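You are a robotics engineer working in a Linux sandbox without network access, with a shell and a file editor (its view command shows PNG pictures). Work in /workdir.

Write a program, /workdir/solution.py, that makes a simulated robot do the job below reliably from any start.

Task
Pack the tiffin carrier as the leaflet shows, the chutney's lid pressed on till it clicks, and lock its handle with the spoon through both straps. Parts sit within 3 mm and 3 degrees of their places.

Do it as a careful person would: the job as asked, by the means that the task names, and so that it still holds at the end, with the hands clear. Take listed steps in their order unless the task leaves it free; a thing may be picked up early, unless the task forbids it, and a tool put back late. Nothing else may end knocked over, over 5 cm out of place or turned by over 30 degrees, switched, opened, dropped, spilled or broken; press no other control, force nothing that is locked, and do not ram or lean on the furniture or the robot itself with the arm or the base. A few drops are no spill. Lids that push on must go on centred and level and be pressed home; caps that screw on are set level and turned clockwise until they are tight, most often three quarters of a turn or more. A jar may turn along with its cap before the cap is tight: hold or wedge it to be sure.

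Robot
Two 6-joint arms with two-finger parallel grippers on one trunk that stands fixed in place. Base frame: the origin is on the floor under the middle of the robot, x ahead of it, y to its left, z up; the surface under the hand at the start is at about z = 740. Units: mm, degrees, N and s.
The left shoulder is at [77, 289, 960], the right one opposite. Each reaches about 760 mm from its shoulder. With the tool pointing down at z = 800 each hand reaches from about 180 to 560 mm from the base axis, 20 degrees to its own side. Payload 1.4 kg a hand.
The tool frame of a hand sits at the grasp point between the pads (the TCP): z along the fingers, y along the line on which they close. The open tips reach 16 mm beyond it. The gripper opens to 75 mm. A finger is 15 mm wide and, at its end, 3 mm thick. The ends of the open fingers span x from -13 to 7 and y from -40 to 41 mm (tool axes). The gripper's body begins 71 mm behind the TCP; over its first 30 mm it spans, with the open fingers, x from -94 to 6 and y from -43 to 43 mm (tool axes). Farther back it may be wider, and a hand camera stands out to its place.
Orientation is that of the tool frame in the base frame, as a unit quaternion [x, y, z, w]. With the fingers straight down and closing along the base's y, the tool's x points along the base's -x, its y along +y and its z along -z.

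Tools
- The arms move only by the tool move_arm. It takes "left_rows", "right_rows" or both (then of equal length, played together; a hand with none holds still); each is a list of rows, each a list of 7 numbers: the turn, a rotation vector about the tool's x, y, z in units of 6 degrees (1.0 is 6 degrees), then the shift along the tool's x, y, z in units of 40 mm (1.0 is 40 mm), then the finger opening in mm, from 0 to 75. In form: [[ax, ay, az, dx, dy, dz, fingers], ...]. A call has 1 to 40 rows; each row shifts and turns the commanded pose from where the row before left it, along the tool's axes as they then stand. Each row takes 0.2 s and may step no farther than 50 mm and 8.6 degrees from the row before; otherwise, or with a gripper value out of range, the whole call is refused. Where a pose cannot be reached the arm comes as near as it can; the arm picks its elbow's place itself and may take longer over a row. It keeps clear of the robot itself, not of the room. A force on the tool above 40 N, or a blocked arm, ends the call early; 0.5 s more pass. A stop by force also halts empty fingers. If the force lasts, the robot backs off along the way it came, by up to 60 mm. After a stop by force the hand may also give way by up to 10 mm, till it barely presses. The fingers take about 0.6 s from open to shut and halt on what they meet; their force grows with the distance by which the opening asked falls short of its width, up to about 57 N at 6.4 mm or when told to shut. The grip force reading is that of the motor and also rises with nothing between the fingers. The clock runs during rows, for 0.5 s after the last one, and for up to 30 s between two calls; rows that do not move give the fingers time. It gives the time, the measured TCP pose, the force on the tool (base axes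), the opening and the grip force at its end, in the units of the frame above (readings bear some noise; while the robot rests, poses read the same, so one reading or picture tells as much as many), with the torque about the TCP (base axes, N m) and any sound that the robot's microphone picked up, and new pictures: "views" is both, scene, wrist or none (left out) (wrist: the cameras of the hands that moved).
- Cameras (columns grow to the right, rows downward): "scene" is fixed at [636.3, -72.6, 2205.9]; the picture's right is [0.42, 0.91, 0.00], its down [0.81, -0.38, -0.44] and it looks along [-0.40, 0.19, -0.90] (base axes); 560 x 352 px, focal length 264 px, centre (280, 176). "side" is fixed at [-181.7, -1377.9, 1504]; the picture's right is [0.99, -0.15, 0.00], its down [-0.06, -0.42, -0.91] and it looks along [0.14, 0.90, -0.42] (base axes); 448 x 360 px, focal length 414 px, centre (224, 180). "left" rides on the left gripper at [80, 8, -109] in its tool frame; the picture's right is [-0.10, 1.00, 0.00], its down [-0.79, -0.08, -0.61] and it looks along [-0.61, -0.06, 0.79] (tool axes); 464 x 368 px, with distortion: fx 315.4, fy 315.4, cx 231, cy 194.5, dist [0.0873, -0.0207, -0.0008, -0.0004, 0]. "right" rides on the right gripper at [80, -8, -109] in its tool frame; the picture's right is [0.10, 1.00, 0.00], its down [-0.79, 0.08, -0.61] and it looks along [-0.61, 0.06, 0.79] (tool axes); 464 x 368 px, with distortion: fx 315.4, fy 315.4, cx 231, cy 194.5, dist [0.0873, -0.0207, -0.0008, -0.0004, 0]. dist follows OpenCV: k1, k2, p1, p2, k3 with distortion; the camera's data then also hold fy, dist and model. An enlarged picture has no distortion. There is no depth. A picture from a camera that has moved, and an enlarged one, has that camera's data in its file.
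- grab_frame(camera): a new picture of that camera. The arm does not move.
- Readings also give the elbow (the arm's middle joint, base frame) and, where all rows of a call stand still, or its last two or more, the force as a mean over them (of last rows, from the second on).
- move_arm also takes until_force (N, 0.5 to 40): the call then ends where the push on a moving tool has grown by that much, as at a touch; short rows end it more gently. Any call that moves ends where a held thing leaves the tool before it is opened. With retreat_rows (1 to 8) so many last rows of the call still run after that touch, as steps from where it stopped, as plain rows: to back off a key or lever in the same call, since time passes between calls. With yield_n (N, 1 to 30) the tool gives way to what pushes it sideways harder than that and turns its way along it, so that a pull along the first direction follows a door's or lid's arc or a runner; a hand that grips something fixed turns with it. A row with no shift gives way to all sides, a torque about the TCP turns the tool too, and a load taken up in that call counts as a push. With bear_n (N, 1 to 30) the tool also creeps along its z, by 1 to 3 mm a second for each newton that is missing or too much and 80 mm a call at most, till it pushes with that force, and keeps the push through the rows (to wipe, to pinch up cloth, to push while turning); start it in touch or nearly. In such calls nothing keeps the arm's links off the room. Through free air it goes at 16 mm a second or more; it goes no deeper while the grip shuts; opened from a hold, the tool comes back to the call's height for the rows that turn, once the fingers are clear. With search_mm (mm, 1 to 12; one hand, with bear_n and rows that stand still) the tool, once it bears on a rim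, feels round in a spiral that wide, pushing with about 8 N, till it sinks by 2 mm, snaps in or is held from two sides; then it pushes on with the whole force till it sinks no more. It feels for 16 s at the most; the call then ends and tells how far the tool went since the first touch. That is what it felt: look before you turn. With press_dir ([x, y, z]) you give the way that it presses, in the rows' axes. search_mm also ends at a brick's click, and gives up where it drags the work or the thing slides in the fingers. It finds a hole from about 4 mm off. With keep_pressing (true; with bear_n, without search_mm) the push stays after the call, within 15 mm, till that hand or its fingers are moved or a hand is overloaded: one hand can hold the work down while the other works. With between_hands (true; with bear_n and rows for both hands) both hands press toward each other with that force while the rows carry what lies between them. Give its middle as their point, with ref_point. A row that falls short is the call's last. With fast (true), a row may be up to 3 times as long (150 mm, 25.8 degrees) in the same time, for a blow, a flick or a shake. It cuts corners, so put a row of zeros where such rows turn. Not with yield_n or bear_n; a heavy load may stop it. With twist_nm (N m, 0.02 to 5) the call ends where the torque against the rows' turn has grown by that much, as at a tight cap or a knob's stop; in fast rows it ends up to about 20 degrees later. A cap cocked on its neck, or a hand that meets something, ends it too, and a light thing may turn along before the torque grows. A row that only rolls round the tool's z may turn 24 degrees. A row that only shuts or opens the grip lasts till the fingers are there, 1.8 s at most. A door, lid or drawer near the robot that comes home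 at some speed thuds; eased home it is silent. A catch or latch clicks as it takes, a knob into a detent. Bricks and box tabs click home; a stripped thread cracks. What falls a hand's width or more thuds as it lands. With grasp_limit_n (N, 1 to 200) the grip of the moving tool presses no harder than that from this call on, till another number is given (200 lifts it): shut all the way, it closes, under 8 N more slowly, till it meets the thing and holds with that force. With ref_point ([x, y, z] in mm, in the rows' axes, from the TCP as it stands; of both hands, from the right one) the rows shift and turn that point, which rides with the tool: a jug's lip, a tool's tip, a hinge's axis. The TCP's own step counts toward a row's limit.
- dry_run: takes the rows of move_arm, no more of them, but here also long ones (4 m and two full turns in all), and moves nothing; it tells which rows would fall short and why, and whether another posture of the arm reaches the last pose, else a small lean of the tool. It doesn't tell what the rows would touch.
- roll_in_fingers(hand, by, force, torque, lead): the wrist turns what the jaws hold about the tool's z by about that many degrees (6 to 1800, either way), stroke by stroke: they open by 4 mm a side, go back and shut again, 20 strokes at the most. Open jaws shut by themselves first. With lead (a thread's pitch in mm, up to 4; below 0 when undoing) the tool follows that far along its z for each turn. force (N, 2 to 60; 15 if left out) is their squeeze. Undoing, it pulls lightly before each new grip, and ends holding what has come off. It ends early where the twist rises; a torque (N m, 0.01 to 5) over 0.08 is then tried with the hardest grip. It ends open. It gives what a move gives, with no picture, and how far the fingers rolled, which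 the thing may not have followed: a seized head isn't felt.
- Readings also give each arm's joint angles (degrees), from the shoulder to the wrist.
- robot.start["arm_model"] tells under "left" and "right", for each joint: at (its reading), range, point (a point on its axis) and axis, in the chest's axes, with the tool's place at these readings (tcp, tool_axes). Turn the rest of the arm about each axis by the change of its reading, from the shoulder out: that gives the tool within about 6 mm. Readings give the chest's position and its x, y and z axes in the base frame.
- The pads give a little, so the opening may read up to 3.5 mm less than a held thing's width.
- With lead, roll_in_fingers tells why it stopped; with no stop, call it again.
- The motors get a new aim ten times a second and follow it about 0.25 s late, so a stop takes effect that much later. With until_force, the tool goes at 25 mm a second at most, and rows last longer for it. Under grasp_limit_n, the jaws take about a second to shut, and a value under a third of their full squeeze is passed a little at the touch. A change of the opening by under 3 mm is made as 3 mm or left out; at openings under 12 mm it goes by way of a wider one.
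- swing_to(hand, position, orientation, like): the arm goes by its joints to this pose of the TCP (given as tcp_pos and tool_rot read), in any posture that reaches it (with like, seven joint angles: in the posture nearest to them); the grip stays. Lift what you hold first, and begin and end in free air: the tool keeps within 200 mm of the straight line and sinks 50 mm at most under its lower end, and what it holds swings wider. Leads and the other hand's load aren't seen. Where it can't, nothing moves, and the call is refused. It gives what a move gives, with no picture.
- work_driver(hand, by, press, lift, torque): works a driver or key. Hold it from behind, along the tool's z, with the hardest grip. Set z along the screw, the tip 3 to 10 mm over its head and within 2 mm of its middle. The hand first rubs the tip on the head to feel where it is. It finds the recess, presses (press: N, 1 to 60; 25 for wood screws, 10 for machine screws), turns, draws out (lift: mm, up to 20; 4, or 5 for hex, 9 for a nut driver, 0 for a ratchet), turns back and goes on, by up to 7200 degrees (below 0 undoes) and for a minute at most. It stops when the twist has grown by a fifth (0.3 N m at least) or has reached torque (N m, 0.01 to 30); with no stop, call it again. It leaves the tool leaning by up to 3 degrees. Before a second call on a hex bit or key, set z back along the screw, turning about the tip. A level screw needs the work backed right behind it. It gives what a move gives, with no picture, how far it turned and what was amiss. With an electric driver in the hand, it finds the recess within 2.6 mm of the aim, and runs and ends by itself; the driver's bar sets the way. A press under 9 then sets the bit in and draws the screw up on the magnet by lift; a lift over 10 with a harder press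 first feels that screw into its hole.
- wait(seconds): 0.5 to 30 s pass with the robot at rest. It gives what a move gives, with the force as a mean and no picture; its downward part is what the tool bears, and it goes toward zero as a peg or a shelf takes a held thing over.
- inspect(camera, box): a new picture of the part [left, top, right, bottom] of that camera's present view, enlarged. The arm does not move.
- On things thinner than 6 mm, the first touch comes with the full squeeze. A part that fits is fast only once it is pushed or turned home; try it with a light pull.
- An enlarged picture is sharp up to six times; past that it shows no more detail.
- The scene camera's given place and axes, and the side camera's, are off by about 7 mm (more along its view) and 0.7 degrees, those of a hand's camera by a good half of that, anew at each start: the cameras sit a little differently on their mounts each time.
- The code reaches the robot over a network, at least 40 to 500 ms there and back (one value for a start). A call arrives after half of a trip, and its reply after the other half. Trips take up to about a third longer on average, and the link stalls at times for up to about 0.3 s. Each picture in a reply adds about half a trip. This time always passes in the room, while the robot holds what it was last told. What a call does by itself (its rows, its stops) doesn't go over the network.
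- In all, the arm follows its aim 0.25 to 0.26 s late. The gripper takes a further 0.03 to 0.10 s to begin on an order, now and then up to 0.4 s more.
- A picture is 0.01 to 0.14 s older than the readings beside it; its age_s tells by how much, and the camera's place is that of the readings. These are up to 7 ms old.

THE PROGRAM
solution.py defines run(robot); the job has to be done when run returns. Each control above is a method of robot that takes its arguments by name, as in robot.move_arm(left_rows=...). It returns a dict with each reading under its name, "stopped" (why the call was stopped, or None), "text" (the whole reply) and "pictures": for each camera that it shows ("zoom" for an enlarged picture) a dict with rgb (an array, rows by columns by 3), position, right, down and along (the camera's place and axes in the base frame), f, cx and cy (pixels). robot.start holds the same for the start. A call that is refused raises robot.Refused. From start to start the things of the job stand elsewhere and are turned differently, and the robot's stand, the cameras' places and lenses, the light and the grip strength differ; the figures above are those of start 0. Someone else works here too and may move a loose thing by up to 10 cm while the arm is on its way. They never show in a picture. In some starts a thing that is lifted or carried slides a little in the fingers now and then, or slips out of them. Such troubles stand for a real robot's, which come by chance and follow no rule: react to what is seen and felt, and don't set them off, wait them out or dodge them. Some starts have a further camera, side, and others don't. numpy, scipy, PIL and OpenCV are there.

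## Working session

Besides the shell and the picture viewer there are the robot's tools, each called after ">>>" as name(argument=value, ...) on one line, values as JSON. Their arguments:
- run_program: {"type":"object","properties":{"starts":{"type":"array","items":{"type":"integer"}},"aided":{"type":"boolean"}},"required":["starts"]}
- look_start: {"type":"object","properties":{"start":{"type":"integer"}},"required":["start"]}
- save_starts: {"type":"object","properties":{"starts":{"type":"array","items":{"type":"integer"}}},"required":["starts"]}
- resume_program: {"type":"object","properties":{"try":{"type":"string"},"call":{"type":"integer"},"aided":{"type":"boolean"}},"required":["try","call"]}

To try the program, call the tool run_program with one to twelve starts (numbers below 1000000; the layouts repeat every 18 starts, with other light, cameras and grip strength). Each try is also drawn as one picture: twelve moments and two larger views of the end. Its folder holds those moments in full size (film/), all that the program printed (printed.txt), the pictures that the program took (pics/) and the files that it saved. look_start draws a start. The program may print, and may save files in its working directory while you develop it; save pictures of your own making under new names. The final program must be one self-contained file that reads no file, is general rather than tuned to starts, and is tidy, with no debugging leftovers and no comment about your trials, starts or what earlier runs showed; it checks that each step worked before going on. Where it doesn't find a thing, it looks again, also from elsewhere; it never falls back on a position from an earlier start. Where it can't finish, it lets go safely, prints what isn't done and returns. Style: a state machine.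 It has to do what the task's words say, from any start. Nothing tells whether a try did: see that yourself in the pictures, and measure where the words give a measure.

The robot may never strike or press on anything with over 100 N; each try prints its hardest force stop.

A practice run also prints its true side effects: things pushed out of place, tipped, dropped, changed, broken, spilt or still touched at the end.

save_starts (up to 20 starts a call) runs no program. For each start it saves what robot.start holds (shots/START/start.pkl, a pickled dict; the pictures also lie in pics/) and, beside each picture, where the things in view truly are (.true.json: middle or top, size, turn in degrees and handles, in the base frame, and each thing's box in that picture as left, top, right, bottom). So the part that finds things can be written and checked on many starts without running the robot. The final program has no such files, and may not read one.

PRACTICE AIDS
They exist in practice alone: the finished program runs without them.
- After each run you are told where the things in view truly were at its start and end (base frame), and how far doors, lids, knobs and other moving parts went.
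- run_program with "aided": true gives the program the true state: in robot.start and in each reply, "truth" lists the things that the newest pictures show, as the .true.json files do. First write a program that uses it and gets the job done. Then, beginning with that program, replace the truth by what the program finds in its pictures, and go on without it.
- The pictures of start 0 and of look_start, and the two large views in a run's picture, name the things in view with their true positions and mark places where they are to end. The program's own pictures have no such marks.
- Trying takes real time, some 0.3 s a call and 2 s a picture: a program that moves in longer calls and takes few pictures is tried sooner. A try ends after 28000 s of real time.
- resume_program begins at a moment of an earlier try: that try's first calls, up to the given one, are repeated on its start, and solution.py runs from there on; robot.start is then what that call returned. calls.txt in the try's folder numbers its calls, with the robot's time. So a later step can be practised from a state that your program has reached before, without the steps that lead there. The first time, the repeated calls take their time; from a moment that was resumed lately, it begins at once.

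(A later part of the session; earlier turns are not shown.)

```bash
cd /workdir && wc -l src/*.py && cat src/a_geometry.py src/b_shapes.py src/bb_parts.py
```

```text
   123 src/a_geometry.py
   131 src/b_shapes.py
    83 src/bb_parts.py
   307 src/c_arm.py
    87 src/d_view.py
   109 src/e_fit.py
   137 src/f_calibrate.py
   165 src/g_find.py
   250 src/h_room.py
   199 src/i_plan.py
   119 src/j_hands.py
   446 src/k_packer.py
  2156 total
"""Packs a tiffin carrier as its leaflet shows and locks the handle with the spoon."""
import itertools
from collections import Counter
from contextlib import contextmanager, suppress
from functools import cached_property, reduce
from typing import NamedTuple

import cv2
import numpy as np
from scipy import ndimage
from scipy.spatial.transform import Rotation


class Setback(Exception):
    """A step did not work out and has to be taken up afresh."""


# ----------------------------------------------------------------------------------------------
# Geometry (mm and degrees; poses are 4 x 4 matrices, and most functions also take stacks of them)
# ----------------------------------------------------------------------------------------------

EX, EY, EZ = np.eye(3)
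FINGERS_DOWN = np.diag([-1.0, 1.0, -1.0])
TABLE_Z = 740.0


def length(v):
    return np.sqrt(np.einsum("...i,...i", v, v))


def unit(v):
    return v / np.maximum(length(v), 1e-12)[..., None]


def wrap(angle, period=360):
    return (angle + period / 2) % period - period / 2


def skew(v):
    m = np.zeros(v.shape + (3,))
    m[..., 0, 1], m[..., 0, 2], m[..., 1, 2] = -v[..., 2], v[..., 1], -v[..., 0]
    return m - np.swapaxes(m, -1, -2)


def turn(axis, angle):
    """Rotation matrix about a unit axis."""
    k, a = skew(np.asarray(axis, float)), np.radians(angle)[..., None, None]
    return np.eye(3) + np.sin(a) * k + (1 - np.cos(a)) * (k @ k)


def from_rotvec(v):
    v = np.asarray(v, float)
    return turn(unit(v), length(v))


def to_rotvec(rot):
    return Rotation.from_matrix(rot).as_rotvec(degrees=True)


def pose(rot=np.eye(3), at=(0, 0, 0)):
    at = np.asarray(at, float)
    m = np.zeros(np.broadcast_shapes(rot.shape[:-2], at.shape[:-1]) + (4, 4))
    m[..., :3, :3], m[..., :3, 3], m[..., 3, 3] = rot, at, 1
    return m


def shift(x=0.0, y=0.0, z=0.0):
    return pose(at=(x, y, z))


def inverse(m):
    rot = np.swapaxes(m[..., :3, :3], -1, -2)
    return pose(rot, -(rot @ m[..., :3, 3:])[..., 0])


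def transform(m, points):
    points = np.asarray(points, float)
    if points.ndim == 1:
        return m[..., :3, :3] @ points + m[..., :3, 3]
    return points @ np.swapaxes(m[..., :3, :3], -1, -2) + m[..., None, :3, 3]


def nudged(m, twist):
    """The pose shifted by twist[:3] and turned by twist[3:] about its own origin."""
    return pose(from_rotvec(twist[..., 3:]) @ m[:3, :3], m[:3, 3] + twist[..., :3])


def twist_between(a, b):
    rot = b[..., :3, :3] @ np.swapaxes(a[..., :3, :3], -1, -2)
    return np.concatenate([b[..., :3, 3] - a[..., :3, 3], to_rotvec(rot)], -1)


def heading_of(v):
    return np.degrees(np.arctan2(v[..., 1], v[..., 0]))


def tilt_of(m):
    return np.degrees(np.arccos(np.clip(m[..., 2, 2], -1, 1)))


def upright(at, yaw=0.0):
    return pose(turn(EZ, yaw), at)


def turned_like(at, other):
    """The pose turned about its own z axis to where it is nearest to another."""
    rot = at[:3, :3].T @ other[:3, :3]
    return at @ upright(np.zeros(3), np.degrees(np.arctan2(rot[1, 0] - rot[0, 1], rot[0, 0] + rot[1, 1])))


def hand_rotation(heading, pitch=0.0, roll=0.0):
    """A hand whose camera faces the heading, its fingers leaning that way by the pitch."""
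    return turn(EZ, heading) @ turn(EX, roll) @ turn(-EY, pitch) @ FINGERS_DOWN


def thinned(points, most):
    return points[::len(points) // most + 1]


def grid(*axes):
    return np.stack(np.meshgrid(*axes, indexing="ij"), -1).reshape(-1, len(axes)).astype(float)


# ----------------------------------------------------------------------------------------------
# Shapes: solids for clearances and outlines for finding things. Origins are under their middles.
# ----------------------------------------------------------------------------------------------

def around(count):
    angles = np.linspace(0, 2 * np.pi, count, endpoint=False)
    return np.c_[np.cos(angles), np.sin(angles), np.zeros(count)]


def along(a, b, spacing):
    count = max(1, round(length(np.subtract(b, a)) / spacing))
    return np.linspace(a, b, 2 * count + 1)[1::2]


def beyond(*excess):
    """Signed distance from a solid, given how far a point lies outside it along each of its axes."""
    return np.sqrt(sum(np.maximum(e, 0) ** 2 for e in excess)) + np.minimum(reduce(np.maximum, excess), 0)


class Shape:
    """rings: (inner radius, outer radius, foot, top); boxes: (corner, corner); rods: (end, end,
    radius); balls, a little flat below and above: (middle, radii). Sharp edges are circles:
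    (radius, height) and lines: corners."""

    def __init__(self, name, rings=(), boxes=(), rods=(), balls=(), circles=(), lines=(), spacing=4, soft=False):
        self.name, self.rings, self.soft = name, rings, soft
        self.boxes = [np.sort(np.array(box, float), axis=0) for box in boxes]
        self.rods = [(np.array(a, float), np.array(b, float), radius) for a, b, radius in rods]
        self.balls = [np.array(ball, float) for ball in balls]
        self.edges = []
        for radius, z in circles:
            spokes = around(int(32 + radius))
            self.edges.append((radius * spokes + z * EZ, np.cross(EZ, spokes)))
        for a, b in (pair for line in lines for pair in itertools.pairwise(np.array(line, float))):
            self.edges.append((along(a, b, spacing * np.clip(length(b - a) / 40, 0.4, 2)), unit(b - a)))
        skin = [outer * around(int(8 + outer)) + z * EZ for _, outer, foot, top in rings
                for z in np.linspace(top, foot, 1 + int((top - foot + 12) / 18))]
        skin += [(inner or outer / 2) * around(int(8 + 2.5 * inner)) + top * EZ for inner, outer, _, top in rings]
        skin += [grid(*(np.linspace(a, b, 2 + int((b - a) / 9)) for a, b in box.T)) for box in self.boxes]
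        skin += [along(a, b, 8) + radius * way for a, b, radius in self.rods for way in (EY, -EY, EZ)]
        globe = np.vstack([np.cos(a) * around(int(1 + 27 * np.cos(a))) + np.sin(a) * EZ
                           for a in np.radians([-90, -40, 0, 18, 36, 54, 72])])
        self.skin = np.vstack(skin + [middle + radii * globe for middle, radii in self.balls])
        self.middle = (self.skin.min(0) + self.skin.max(0)) / 2
        self.size, self.top = length(self.skin - self.middle).max(), self.skin[:, 2].max()
        self.radius = length(self.skin[:, :2]).max()

    def distance(self, points):
        """Signed distance of points from the solid."""
        x, y, z = np.moveaxis(points, -1, 0)
        r, gaps = np.hypot(x, y), []
        for inner, outer, foot, top in self.rings:
            gaps.append(beyond(np.maximum((inner or -outer) - r, r - outer), np.maximum(foot - z, z - top)))
        for box in self.boxes:
            gaps.append(beyond(*(np.maximum(a - v, v - b) for v, (a, b) in zip((x, y, z), box.T))))
        for a, b, radius in self.rods:
            way = unit(b - a)
            s = (points - a) @ way
            gaps.append(beyond(length(points - a - s[..., None] * way) - radius, np.maximum(-s, s - length(b - a))))
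        for middle, radii in self.balls:
            scaled = (points - middle) / radii + 1e-9
            level = length(scaled)
            gaps.append(level * (level - 1) / length(scaled / radii))
        return np.min(gaps, axis=0)

    def outline(self, eye):
        """Points on the edges and silhouettes as seen from the eye, with their tangents."""
        parts = list(self.edges)
        for a, b, radius in self.rods:
            side = radius * unit(np.cross(b - a, eye - a))
            parts += [(along(a, b, 4) + way * side, unit(b - a)) for way in (1, -1)]
        for middle, radii in self.balls:
            toward = (eye - middle) / radii
            far, first = length(toward), unit(np.cross(toward, [1, 0.01, 0]))
            spokes = around(64)[:, :2] @ [first, np.cross(toward / far, first)]
            rim = toward / far**2 + np.sqrt(1 - far**-2) * spokes
            tangents, flat = np.cross(toward, spokes), middle[2] / radii[2]
            cut = np.abs(rim[:, 2]) > flat
            rim[cut] = np.c_[np.sqrt(1 - flat**2) * unit(rim[cut, :2]), flat * np.sign(rim[cut, 2])]
            tangents[cut] = np.cross(EZ, rim[cut])
            parts.append((middle + radii * rim, unit(radii * tangents)))
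        return np.vstack([p for p, _ in parts]), np.vstack([t + 0 * p for p, t in parts])


def both_ends(items):
    """Corners or ends of items at +x, and their mirror images at -x."""
    return [[np.multiply(p, [way, 1, 1]) if np.ndim(p) else p for p in item] for way in (1, -1) for item in items]


class Thing:
    """A shape at a pose."""

    def __init__(self, shape, at):
        self.shape, self.pose = shape, at

    @property
    def middle(self):
        return transform(self.pose, self.shape.middle)

    @property
    def skin(self):
        return transform(self.pose, self.shape.skin)

    def distance(self, points):
        return self.shape.distance((points - self.pose[:3, 3]) @ self.pose[:3, :3])


def gap_to(things, points, most):
    """Distance of each point from the nearest of the things, up to a most."""
    gaps = np.full(points.shape[:-1], float(most))
    squares = np.einsum("...i,...i", points, points)
    for thing in things:
        middle = thing.middle
        near = squares - 2 * points @ middle + middle @ middle < (thing.shape.size + most) ** 2
        if near.any():
            gaps[near] = np.minimum(gaps[near], thing.distance(points[near]))
    return gaps


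def in_sight(things, points, eye):
    """Which points the eye sees past the things."""
    ways, ends = unit(eye - points), length(eye - points)
    gone, clear = np.full(ends.shape, 0.6), np.ones(ends.shape, bool)
    for count in range(36):
        going = clear & (gone < ends)
        gaps = gap_to(things, (points + gone[..., None] * ways)[going], 40)
        clear[going] = gaps > -0.12
        gone[going] += np.maximum(gaps + 0.3, 0.6 + 0.03 * count)
    return clear


def rectangle(x0, x1, half_width, z):
    return [(x0, -half_width, z), (x1, -half_width, z), (x1, half_width, z), (x0, half_width, z), (x0, -half_width, z)]


def strap_face(x):
    side = [(x, 11, 8), (x, 11, 140), (x, 11, 161.3), (x, 6, 168)]
    hole = [(x, -6.2, 150), (x, -6.2, 158), (x, 6.2, 158), (x, 6.2, 150), (x, -6.2, 150)]
    return [side + [(x, -y, z) for x, y, z in side[::-1]], hole]


FRAME = Shape("frame", rings=[(0, 65, 0, 3), (58, 61, 2, 7)],
              boxes=both_ends([[(62.2, -11, 0), (64.8, 11, 150)], [(62.2, -11, 150), (64.8, -6.2, 161.3)],
                               [(62.2, 6.2, 150), (64.8, 11, 161.3)], [(62.2, -8, 158), (64.8, 8, 165)],
                               [(62.2, -6, 165), (64.8, 6, 168)]]),
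              circles=[(65, 3)], lines=both_ends(strap_face(62.2) + strap_face(64.8)))
FRAME_FOOT = Shape("frame's foot", rings=FRAME.rings, circles=[(65, 3), (61, 7), (58, 7)])
STRAP_EDGES = Shape("straps", rings=FRAME.rings, lines=both_ends(strap_face(63.5)), spacing=6)
TIN = Shape("tin", rings=[(0, 56.2, 0, 5), (57.2, 60, 5.6, 46.8)], circles=[(59.4, 47), (57.8, 47), (60, 5.6)])
LID = Shape("lid", rings=[(0, 56.2, 0, 5), (57.2, 60, 5.6, 16.8)], circles=[(59.4, 17), (57.8, 17), (60, 5.6)])
CUP = Shape("chutney cup", rings=[(0, 19, 0, 2.2), (0, 22, 2.2, 25), (20.8, 22, 25, 27.6)],
            circles=[(22, 27.6), (20.8, 27.6), (22, 2.2)])
CAP = Shape("chutney lid", rings=[(0, 23.3, 0, 11.4), (23, 24, 0, 10.6), (24, 24.8, 0, 2)],
            circles=[(24, 10.8), (24.8, 0.2)])
PADDU = Shape("paddu", balls=[[(0, 0, 13), (19.75, 19.75, 14.5)]], soft=True)
IDLI = Shape("idli", balls=[[(0, 0, 10), (22.9, 22.9, 11.2)]], soft=True)
LADDU = Shape("laddu", balls=[[(0, 0, 15), (16.7, 16.7, 16.7)]], soft=True)
HANDLE = Shape("handle",
               boxes=[[(-60.2, -17, 0), (60.2, 17, 3)]] + both_ends([
                   [(66.8, -17, 0), (74.5, 17, 3)], [(60.2, 12.4, 0), (66.8, 17, 3)], [(60.2, -17, 0), (66.8, -12.4, 3)]]),
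               rods=[[(-38, 0, 38), (38, 0, 38), 9]] + both_ends(
                   [[end, (39.7, 0.9 * y, 22), 2] for y in (-11.5, 11.5) for end in ((40, y, 3), (37, 0, 36))]),
               lines=[rectangle(-74.5, 74.5, 17, 3)] + both_ends([rectangle(60.2, 66.8, 12.4, 3)]))
# The spoon's origin is the point of its shaft that ends up over the middle of the carrier.
SHAFT = [(81, 4), (-43, 4), (-83, 4), (-90, 1.5)]
SPOON = Shape("spoon", boxes=[[(-83, -4, 0), (81, 4, 3)], [(-90, -1.5, 0), (-83, 1.5, 3)],
                              [(84, -8, -1), (117, 8, 2.9)], [(91, -12, -4), (110, 12, 2.9)]],
              lines=[[(x, y, z) for x, y in SHAFT] + [(x, -y, z) for x, y in SHAFT[::-1]] for z in (0.3, 3)]
              + [around(24)[1:] * [-20.3, 14, 0] + [100.3, 0, 3]])
REST = Shape("spoon rest", boxes=[[(-49, -18, 0), (49, 18, 4)]] + both_ends([[(49, -20, 0), (59, 20, 15)]]),
             lines=both_ends([rectangle(49, 59, 20, 15)]) + [[(-49, y, 4), (49, y, 4)] for y in (-18, 18)])

STAND_X, STAND_Z = 152, 872
STAND = Thing(Shape("robot's stand", boxes=[[(-90, -450, 812), (STAND_X, 450, STAND_Z)]],
                    rods=[[(-70, 0, STAND_Z), (-70, 0, 1500), 45]]), np.eye(4))
WRIST = (-44, 0, -171)
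PALM = Shape("palm and camera", boxes=[[(-94, -43, -63), (8, 43, -101)], [(-44, -18, -112), (80, 18, -135)]],
             rods=[[(-44, 0, -100), (-44, 0, -200), 33], [(87, -28, -119), (87, 28, -119), 23]])
# Sections of a finger: z, x of its back and front, y of its pad and outside from the pad's end.
FINGER = np.array([[16, -6, 6.3, 0, 2], [0, -20, 6.5, 0, 5], [-9, -28, 6.8, 0, 6.5], [-20, -38, 7.2, 0.6, 11],
                   [-30, -47, 7.6, 1.2, 15.5], [-40, -59, 8, 1.8, 20], [-48, -76, 8.4, 2.4, 23.5],
                   [-53, -94, 8.6, 2.7, 26], [-70, -94, 9, 3, 26]])


def finger_corners(opening):
    """Corners by finger, section and corner."""
    z, back, front, pad, outside = FINGER.T
    corners = np.stack([np.c_[x, y + opening / 2, z] for x, y in
                        [(back, pad), (front, pad), (front, outside), (back, outside)]], 1)
    return np.array([corners, corners * [1, -1, 1]])


class Hand:
    """The shape of a hand in its tool frame."""
    middle, size = np.array([8.0, 0, -92]), 165

    def __init__(self, opening):
        self.opening = opening

    def distance(self, points):
        x, y, z = np.moveaxis(points, -1, 0)
        back, front, pad, outside = (np.interp(-z, -FINGER[:, 0], column) for column in FINGER.T[1:])
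        y = np.abs(y) - self.opening / 2
        fingers = beyond(np.maximum(0.75 * (back - x), x - front), np.maximum(pad - y, 0.95 * (y - outside)),
                         np.maximum(z - FINGER[0, 0], FINGER[-1, 0] - z))
        return np.minimum(fingers, PALM.distance(points))


def hand_points(opening):
    """A coarse cloud of points on the hand."""
    return np.vstack([grid([-94, -43, 8], [-43, 0, 43], [-63, -101, -150]), grid([-80, -10], [-35, 35], [-200]),
                      grid([70, 104], [-28, 28], [-102, -136]), finger_corners(opening)[:, [0, 2, 4, 7, 8]].reshape(-1, 3)])
```

```bash
cd /workdir && cat src/c_arm.py src/d_view.py
```

```text
# ----------------------------------------------------------------------------------------------
# Arms
# ----------------------------------------------------------------------------------------------

JOINTS = [0, 1, 3, 4, 5, 6]                                  # the third reading is no real joint
FRICTION_LAG = np.array([0.3, 0.5, 0.4, 0.35, 0.33, 0.33])   # degrees that a joint trails its aim
GEAR_PLAY = np.array([0.16, 0.03, 0.015, 0.02, 0.05, 0.04])  # degrees that a link trails its motor
DROOP = np.array([0, 0, 0, 0.09, 0.06, 0.01])                # degrees of play that weight takes up
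FLEX = np.array([0, 0.04, 0.055, 0.25, 0.66, 0.48])          # degrees per N m behind the motor
MOST_BASE_ERROR = 8.0                                        # degrees that it amounts to in a joint
STIFFNESS = np.array([1.4, 1.4, 1.4, 0.175, 0.175, 0.175])   # N m per degree of the motors' springs
MOST_STRAIN = np.array([0.4, 0.6, 0.6, 0.5, 0.5, 0.5])       # degrees that it adds to get its way in touch
JOINT_JITTER = 0.13                                          # scatter of one small move, degrees
LINK_MASSES = (1.47, 0.98, 0.47, 0.4, 0.65)


class Chain:
    """Kinematics of one arm: base swivel, three parallel hinges, wrist swivel and roll."""

    def __init__(self, model, chest):
        self.zero = np.array(model["at"])[JOINTS]
        self.limits = np.array(model["range"])[JOINTS]
        self.points = np.array(model["point"])[JOINTS] + chest
        self.axes = unit(np.array(model["axis"])[JOINTS])
        rot = Rotation.from_matrix(np.transpose(model["tool_axes"])).as_matrix()
        self.tool = pose(rot, np.array(model["tcp"]) + chest)
        square = np.array([0.0, 0, 90, 90, 90, 0])
        self.tool, self.points, self.axes = self.frames(square)
        self.zero = square

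    def frames(self, q):
        """Tool pose, and a point and the axis of each joint."""
        m, points, axes = np.broadcast_to(np.eye(4), q.shape[:-1] + (4, 4)), [], []
        for i, (point, axis) in enumerate(zip(self.points, self.axes)):
            points.append(transform(m, point))
            axes.append(m[..., :3, :3] @ axis)
            rot = turn(axis, q[..., i] - self.zero[i])
            m = m @ pose(rot, point - rot @ point)
        return m @ self.tool, np.stack(points, -2), np.stack(axes, -2)

    def forward(self, q):
        return self.frames(q)[0]

    def jacobian(self, q, point):
        """Shift of a point on the hand, and the hand's turn, per degree of each joint."""
        _, points, axes = self.frames(q)
        return np.swapaxes(np.concatenate([np.radians(np.cross(axes, point - points)), axes], -1), -1, -2)

    def backward(self, tool):
        """Joint angles with the elbow up; nan where the arm is too short."""
        base, shoulder, elbow, hinge, swivel, roll = self.points
        centre = np.array([roll[0], roll[1], swivel[2]])
        wrist = transform(tool, transform(inverse(self.tool), centre))
        azimuth = heading_of(wrist - base)
        rot = turn(EZ, -azimuth) @ tool[..., :3, :3] @ self.tool[:3, :3].T
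        lean = np.arctan2(rot[..., 0, 2], rot[..., 2, 2])
        side = -np.degrees(np.arcsin(np.clip(rot[..., 1, 2], -1, 1)))
        spin = np.degrees(np.arctan2(rot[..., 1, 0], rot[..., 1, 1]))
        drop = hinge[2] - centre[2]
        out = length((wrist - base)[..., :2]) + drop * np.sin(lean) - (shoulder[0] - base[0])
        up = wrist[..., 2] + drop * np.cos(lean) - shoulder[2]
        upper, fore, span = length(elbow - shoulder), length(hinge - elbow), np.hypot(out, up)
        with np.errstate(invalid="ignore"):
            lift = np.arctan2(out, up) - np.arccos((upper**2 + span**2 - fore**2) / (2 * upper * span))
            bend = np.arccos((span**2 - upper**2 - fore**2) / (2 * upper * fore))
        bend = bend - np.arctan2(*(hinge - elbow)[[0, 2]])
        angles = [azimuth * np.sign(self.axes[0, 2]), np.degrees(lift), np.degrees(bend),
                  np.degrees(lean - lift - bend), side * np.sign(self.axes[4, 0]),
                  spin * np.sign(self.axes[5, 2])]
        return self.zero + np.stack(angles, -1)

    def margin(self, q):
        """Degrees left to the nearest joint limit or to a nearly straight elbow."""
        room = np.minimum(q - self.limits[:, 0], self.limits[:, 1] - q).min(-1)
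        return np.nan_to_num(np.minimum(room, (q[..., 2] - 32) / 2), nan=-99)

    def weight_torques(self, q):
        tool, points, axes = self.frames(q)
        middles = (points[..., 1:3, :] + points[..., 2:4, :]) / 2
        hand = transform(tool, [-35, 0, -100])
        centres = [middles[..., 0, :], middles[..., 1, :], points[..., 4, :], points[..., 5, :], hand]
        torques = np.zeros(q.shape)
        for link, (mass, centre) in enumerate(zip(LINK_MASSES, centres), 2):
            lever = np.cross(axes, centre[..., None, :] - points)[..., 2] / 1000
            torques[..., :link] -= 9.81 * mass * lever[..., :link]
        return torques


class Arm:
    """One arm. Its poses are true ones: the calibration is applied to the motors' readings."""

    def __init__(self, robot, side):
        self.robot, self.side = robot, side
        self.sign = 1 if side == "left" else -1
        model = robot.start["arm_model"][side]
        self.chain = Chain(model, np.round(robot.start["chest position"]))
        self.q = np.array(model["at"])[JOINTS]
        self.read_mount = inverse(self.chain.forward(self.q)) @ camera_pose(robot.start["pictures"][side])
        self.mount = self.read_mount.copy()
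        self.offsets, self.base_error, self.flex = np.zeros(6), np.zeros(6), FLEX.copy()
        self.play, self.levelling = np.zeros(6), np.eye(4)
        self.aim, self.lag = self.q.copy(), FRICTION_LAG.copy()
        self.doubt = np.tile(np.diag([0.3, 0.08]) ** 2, (6, 1, 1))
        self.opening, self.way_back = 75.0, []
        self.learned, self.learning_bound = np.zeros(6), np.inf
        self.held, self.grasp = None, None
        self.read(robot.start)
        self.first_view = View(self, robot.start["pictures"][side])

    # Readings

    def read(self, reply):
        """Takes in a reply; the rounded joint angles are sharpened with the tool's pose."""
        q = np.array(reply[self.side + "_joint angles"])[JOINTS]
        rot = Rotation.from_quat(reply[self.side + "_tool_rot"]).as_matrix()
        tool = pose(rot, reply[self.side + "_tcp_pos"])
        weights = np.array([0.3, 0.3, 0.3, 0.6, 0.6, 0.6])
        jac = self.chain.jacobian(q, tool[:3, 3]) * weights[:, None]
        miss = twist_between(self.chain.forward(q), tool) * weights
        q = q + np.linalg.solve(jac.T @ jac + np.eye(6), jac.T @ miss)
        self.play = np.clip(self.play - (q - self.q), -GEAR_PLAY, GEAR_PLAY)
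        self.q = q
        self.width = reply[self.side + "_gripper_width"]
        self.force = np.array(reply[self.side + "_force"])
        self.reply = reply

    def link_angles(self, q, play=0.0):
        """The true angles behind the motors' readings."""
        torques = self.chain.weight_torques(q)
        base = np.linalg.solve(self.chain.jacobian(q, self.chain.points[0]), self.base_error)
        base /= np.maximum(1, np.abs(base).max(-1, keepdims=True) / MOST_BASE_ERROR)
        return q + self.offsets + base + self.flex * torques + DROOP * np.tanh(torques / 0.02) + play

    def pose_at(self, q, play=0.0):
        return self.levelling @ self.chain.forward(self.link_angles(q, play))

    @property
    def pose(self):
        return self.pose_at(self.q, self.play)

    def joints_for(self, tool, rounds=5):
        links = self.chain.backward(inverse(self.levelling) @ tool)
        q = links - self.offsets
        for _ in range(rounds):
            q = q + links - self.link_angles(q)
        return q

    # Motion

    def send(self, aims, **options):
        """Plays joint aims as rows of move_arm."""
        tools = self.chain.forward(np.vstack([self.aim, aims]))
        steps = inverse(tools[:-1]) @ tools[1:]
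        rows = np.c_[to_rotvec(steps[:, :3, :3]) / 6, steps[:, :3, 3] / 40,
                     np.full(len(steps), self.opening)]
        for first in range(0, len(rows), 40):
            chunk = {self.side + "_rows": rows[first:first + 40].tolist()}
            leaning = "leant on" in self.reply["text"]
            self.read(self.robot.move_arm(**chunk, **options))
            self.aim = aims[first:first + 40][-1].copy()
            if self.reply["stopped"] or "out of reach" in self.reply["text"]:
                self.aim = self.q.copy()
                self.doubt[:, 0, 0] += 0.5**2
                raise Setback("the %s arm was stopped: %s" % (self.side, self.reply["stopped"] or "out of reach"))
            if "leant on" in self.reply["text"] and not leaning:
                raise Setback("the %s arm touches something" % self.side)

    def follow(self, path):
        """Moves through joint angles, aiming ahead of each moving joint by its friction lag."""
        start = self.q
        moves = np.diff(np.vstack([start, path]), axis=0)
        ways = np.sign(moves) * (np.abs(moves).sum(0) > 0.03)
        aims = np.clip(path + ways * self.lag, *(self.chain.limits + [1, -1]).T)
        aims = in_rows(self.chain, np.vstack([self.aim, aims]))
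        self.send(np.vstack([aims, aims[-1] + 0.003, aims[-1]]))
        self.learn_friction(path[-1], ways[-1], self.q - start)
        trail = -GEAR_PLAY * ways[-1]
        self.play = np.where(np.abs(moves[-1]) > 2 * GEAR_PLAY, trail, self.play)

    def learn_friction(self, goal, ways, moved):
        """Kalman update, joint by joint, of where the motor pulls to and how far it lags."""
        self.doubt[:, 0, 0] += 0.03**2 + min(0.3, 0.01 * np.abs(moved).max()) ** 2
        self.doubt[:, 1, 1] += 0.01**2
        learned = self.learned.copy()
        for j in np.flatnonzero(ways):
            surprise = self.q[j] - (self.aim[j] - ways[j] * self.lag[j])
            if abs(moved[j]) < 0.04:
                surprise -= 0.08 * ways[j]
            h = np.array([1, -ways[j]])
            gain = self.doubt[j] @ h / (h @ self.doubt[j] @ h + JOINT_JITTER**2)
            self.doubt[j] -= np.outer(gain, h @ self.doubt[j])
            learned[j] += gain[0] * surprise
            if abs(surprise) < 0.5:
                self.lag[j] = np.clip(self.lag[j] + gain[1] * surprise, 0.15, 0.8)
        learned = np.clip(learned, -self.learning_bound, self.learning_bound)
        self.aim, self.learned = self.aim + learned - self.learned, learned

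    @contextmanager
    def yielding(self):
        """Within this, the arm does not strain against what it touches, so that chamfers can guide it."""
        self.learned, self.learning_bound = np.zeros(6), MOST_STRAIN
        try:
            yield
        finally:
            self.learning_bound = np.inf

    def correction(self, goal, point, turn_weight):
        """The joint step toward a goal that moves only those joints which are worth their jitter."""
        ref = pose(at=point)
        now = self.pose @ ref
        weights = np.r_[1, 1, 1, np.full(3, turn_weight)]
        miss = twist_between(now, goal @ ref) * weights
        links = self.link_angles(self.q)
        gearing = (self.link_angles(self.q + np.eye(6)) - links).T
        jac = self.chain.jacobian(links, now[:3, 3]) @ gearing * weights[:, None]
        best, step = np.inf, np.zeros(6)
        for used in map(np.array, itertools.product([False, True], repeat=6)):
            if used.any():
                part = np.linalg.lstsq(jac[:, used], miss, rcond=None)[0]
                cost = np.sum((miss - jac[:, used] @ part) ** 2) + np.sum((JOINT_JITTER * jac[:, used]) ** 2)
                if cost < best:
                    best, step = cost, np.zeros(6)
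                    step[used] = part
        return step + np.where(step != 0, self.play + GEAR_PLAY * np.sign(step), 0)

    def settle(self, goal, within=0.7, point=(0, 0, 0), turn_weight=1.5, tries=14):
        """Brings a point of the hand to its goal by small corrections; returns what is left."""
        ref = pose(at=point)
        for attempt in range(tries + 1):
            miss = twist_between(self.pose @ ref, goal @ ref)
            left = max(length(miss[:3]), 0.6 * turn_weight * length(miss[3:]))
            if left < within * (1 + 0.04 * attempt) or attempt == tries:
                return left
            self.follow((self.q + self.correction(goal, point, turn_weight))[None])

    def glide(self, goal, step=15.0):
        """Moves the hand along a straight line."""
        start = self.pose
        twist = twist_between(start, goal)
        count = int(max(length(twist[:3]) / step, length(twist[3:]) / 4)) + 1
        path = self.joints_for(nudged(start, np.linspace(0, 1, count + 1)[1:, None] * twist))
        if self.chain.margin(path).min() < -4:
            raise Setback("the %s arm cannot reach there" % self.side)
        travel = path[-1] - self.q - self.play
        still = np.abs(path - self.q - self.play).max(0) < 0.12
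        self.follow(np.where(still, self.q, path + GEAR_PLAY * np.sign(travel)))

    def creep(self, goal, stride, within, point=(0, 0, 0)):
        """Moves a point of the hand along a straight line, correcting it after each stride."""
        start = self.pose
        twist = twist_between(start, goal)
        for share in np.linspace(0, 1, int(length(twist[:3]) / stride) + 2)[1:]:
            self.glide(nudged(start, share * twist), step=6)
            left = self.settle(nudged(start, share * twist), within, point)
        return left

    def swing(self, *postures, step=5.0):
        """Moves along straight lines in joint space."""
        self.follow(joint_path([self.q, *postures], step)[1:])

    def bear(self, rest, point, force):
        """From joint angles at which a point of the hand touches something, winds up the joints'
        springs so that the point pushes with a force."""
        jac = self.chain.jacobian(self.link_angles(rest), transform(self.pose_at(rest), point))
        aim = rest + np.degrees(jac[:3]).T @ force / 1000 / STIFFNESS
        self.send(in_rows(self.chain, np.linspace(self.aim, aim, 6)[[0, 1, 2, 3, 4, 5, 5, 5]]))

    def fingers(self, opening, force=200):
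        self.opening = float(np.clip(opening, 0, 75))
        for _ in range(3):
            with suppress(Setback):
                self.send(np.tile(self.aim, (5, 1)), grasp_limit_n=force)
                break
        self.doubt[:, 0, 0] += 0.15**2

    # Camera

    def look(self):
        return View(self, self.robot.grab_frame(camera=self.side)["pictures"][self.side])

    def look_at(self, points):
        """An enlarged picture of some points, with at most four pixels to the millimetre."""
        first, size = self.first_view, np.array(self.first_view.rgb.shape[1::-1])
        local = transform(inverse(self.pose @ self.mount), points)
        pixels = np.clip(first.project(transform(first.pose, local)), 0, size)
        share = max(((np.ptp(pixels, axis=0) + 44) / size).max(), first.focal / (4 * length(local).mean()))
        half = size * np.clip(share, 0.18, 1) / 2
        middle = np.clip((pixels.min(0) + pixels.max(0)) / 2, half, size - half)
        box = np.rint([*(middle - half), *(middle + half)]).astype(int).tolist()
        return View(self, self.robot.inspect(camera=self.side, box=box)["pictures"]["zoom"])


def joint_path(postures, step):
    parts = [np.asarray(postures[0], float)[None]]
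    for a, b in itertools.pairwise(np.asarray(postures, float)):
        parts.append(np.linspace(a, b, int(np.abs(b - a).max() / step) + 2)[1:])
    return np.vstack(parts)


def in_rows(chain, aims):
    """Subdivides joint aims so that no step is too long for a row. The first aim is left out."""
    tools = chain.forward(aims)
    steps = inverse(tools[:-1]) @ tools[1:]
    counts = np.maximum(length(steps[:, :3, 3]) / 42, length(to_rotvec(steps[:, :3, :3])) / 7.5)
    return np.vstack([np.linspace(a, b, int(n) + 2)[1:] for a, b, n in zip(aims, aims[1:], counts)])


# ----------------------------------------------------------------------------------------------
# Pictures
# ----------------------------------------------------------------------------------------------

def camera_pose(picture):
    axes = np.array([picture["right"], picture["down"], picture["along"]]).T
    return pose(Rotation.from_matrix(axes).as_matrix(), picture["position"])


class View:
    """A picture from a hand camera with the state of the arm that took it."""

    def __init__(self, arm, picture):
        self.arm, self.rgb = arm, np.ascontiguousarray(picture["rgb"], np.uint8)
        self.focal = picture["f"]
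        self.centre = np.array([picture["cx"], picture["cy"]]) - 0.5
        self.lens = np.array(picture.get("dist", np.zeros(5)), float)
        self.q = arm.chain.backward(camera_pose(picture) @ inverse(arm.read_mount))
        self.play, self.width, self.screening = arm.play.copy(), arm.width, [STAND]
        self.place()

    def place(self, slack=0.0):
        self.hand = self.arm.pose_at(self.q, self.play + slack)
        self.pose = self.hand @ self.arm.mount

    @cached_property
    def free(self):
        return past_hand(self, int(2 + self.focal / 130)).astype(np.float32)

    @cached_property
    def smooth(self):
        return cv2.GaussianBlur(self.rgb.astype(np.float32), (0, 0), 0.7)

    @cached_property
    def grain(self):
        """The edge strength that noise alone gives."""
        strips = cv2.blur(self.smooth, (1, 7))
        return max(0.8, np.percentile(length(strips[:, 2:] - strips[:, :-2]), 35))

    def tints(self, pixels):
        """Logarithms of red over green, blue over green, and green, all relative to the table's."""
        red, green, blue = np.moveaxis(np.log((sample(self.smooth, pixels) + 1) / self.arm.table_colour), -1, 0)
        return np.stack([red - green, blue - green, green], -1)

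    def project(self, points):
        """Pixels of points; far outside the picture for those behind or beside the camera."""
        local = transform(inverse(self.pose), points)
        flat = np.clip(local[..., :2] / np.maximum(local[..., 2:], 1e-3), -1.25, 1.25)
        x, y = flat[..., 0], flat[..., 1]
        k1, k2, p1, p2, _ = self.lens
        r2 = x * x + y * y
        grow = 1 + k1 * r2 + k2 * r2 * r2 + 2 * p1 * y + 2 * p2 * x
        return self.focal * np.stack([x * grow + p2 * r2, y * grow + p1 * r2], -1) + self.centre

    def flatten(self, pixels):
        """Undistorted picture coordinates, as seen at unit depth."""
        flat = (np.reshape(pixels, (-1, 1, 2)) - self.centre) / self.focal
        return cv2.undistortPoints(flat, np.eye(3), self.lens)[:, 0]

    def rays(self, pixels):
        flat = self.flatten(pixels)
        return unit(np.c_[flat, np.ones(len(flat))]) @ self.pose[:3, :3].T

    def on_level(self, pixels, z):
        rays, eye = self.rays(pixels), self.pose[:3, 3]
        return eye + rays * ((z - eye[2]) / np.minimum(rays[:, 2:], -1e-3))

    def shows(self, pixels, border=2):
        size = np.array(self.rgb.shape[1::-1])
        return np.all((pixels >= border) & (pixels <= size - 1 - border), axis=-1) & (sample(self.free, pixels) > 0.99)


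def sample(image, pixels):
    """Bilinear samples of an image at an array of pixels."""
    flat = pixels.reshape(-1, 2).astype(np.float32)
    padded = np.resize(flat, (len(flat) // 1024 + 1, 1024, 2))
    values = cv2.remap(image, padded, None, cv2.INTER_LINEAR, borderMode=cv2.BORDER_REPLICATE)
    return values.reshape((-1,) + image.shape[2:])[:len(flat)].reshape(pixels.shape[:-1] + image.shape[2:])


def nearest_point(eyes, rays):
    """The point nearest to some rays, and how well they fix it."""
    across = np.eye(3) - rays[:, :, None] * rays[:, None, :]
    total = across.sum(0) + 1e-9 * np.eye(3)
    return np.linalg.solve(total, np.einsum("nij,nj->i", across, eyes)), np.linalg.eigvalsh(total)[0]
```

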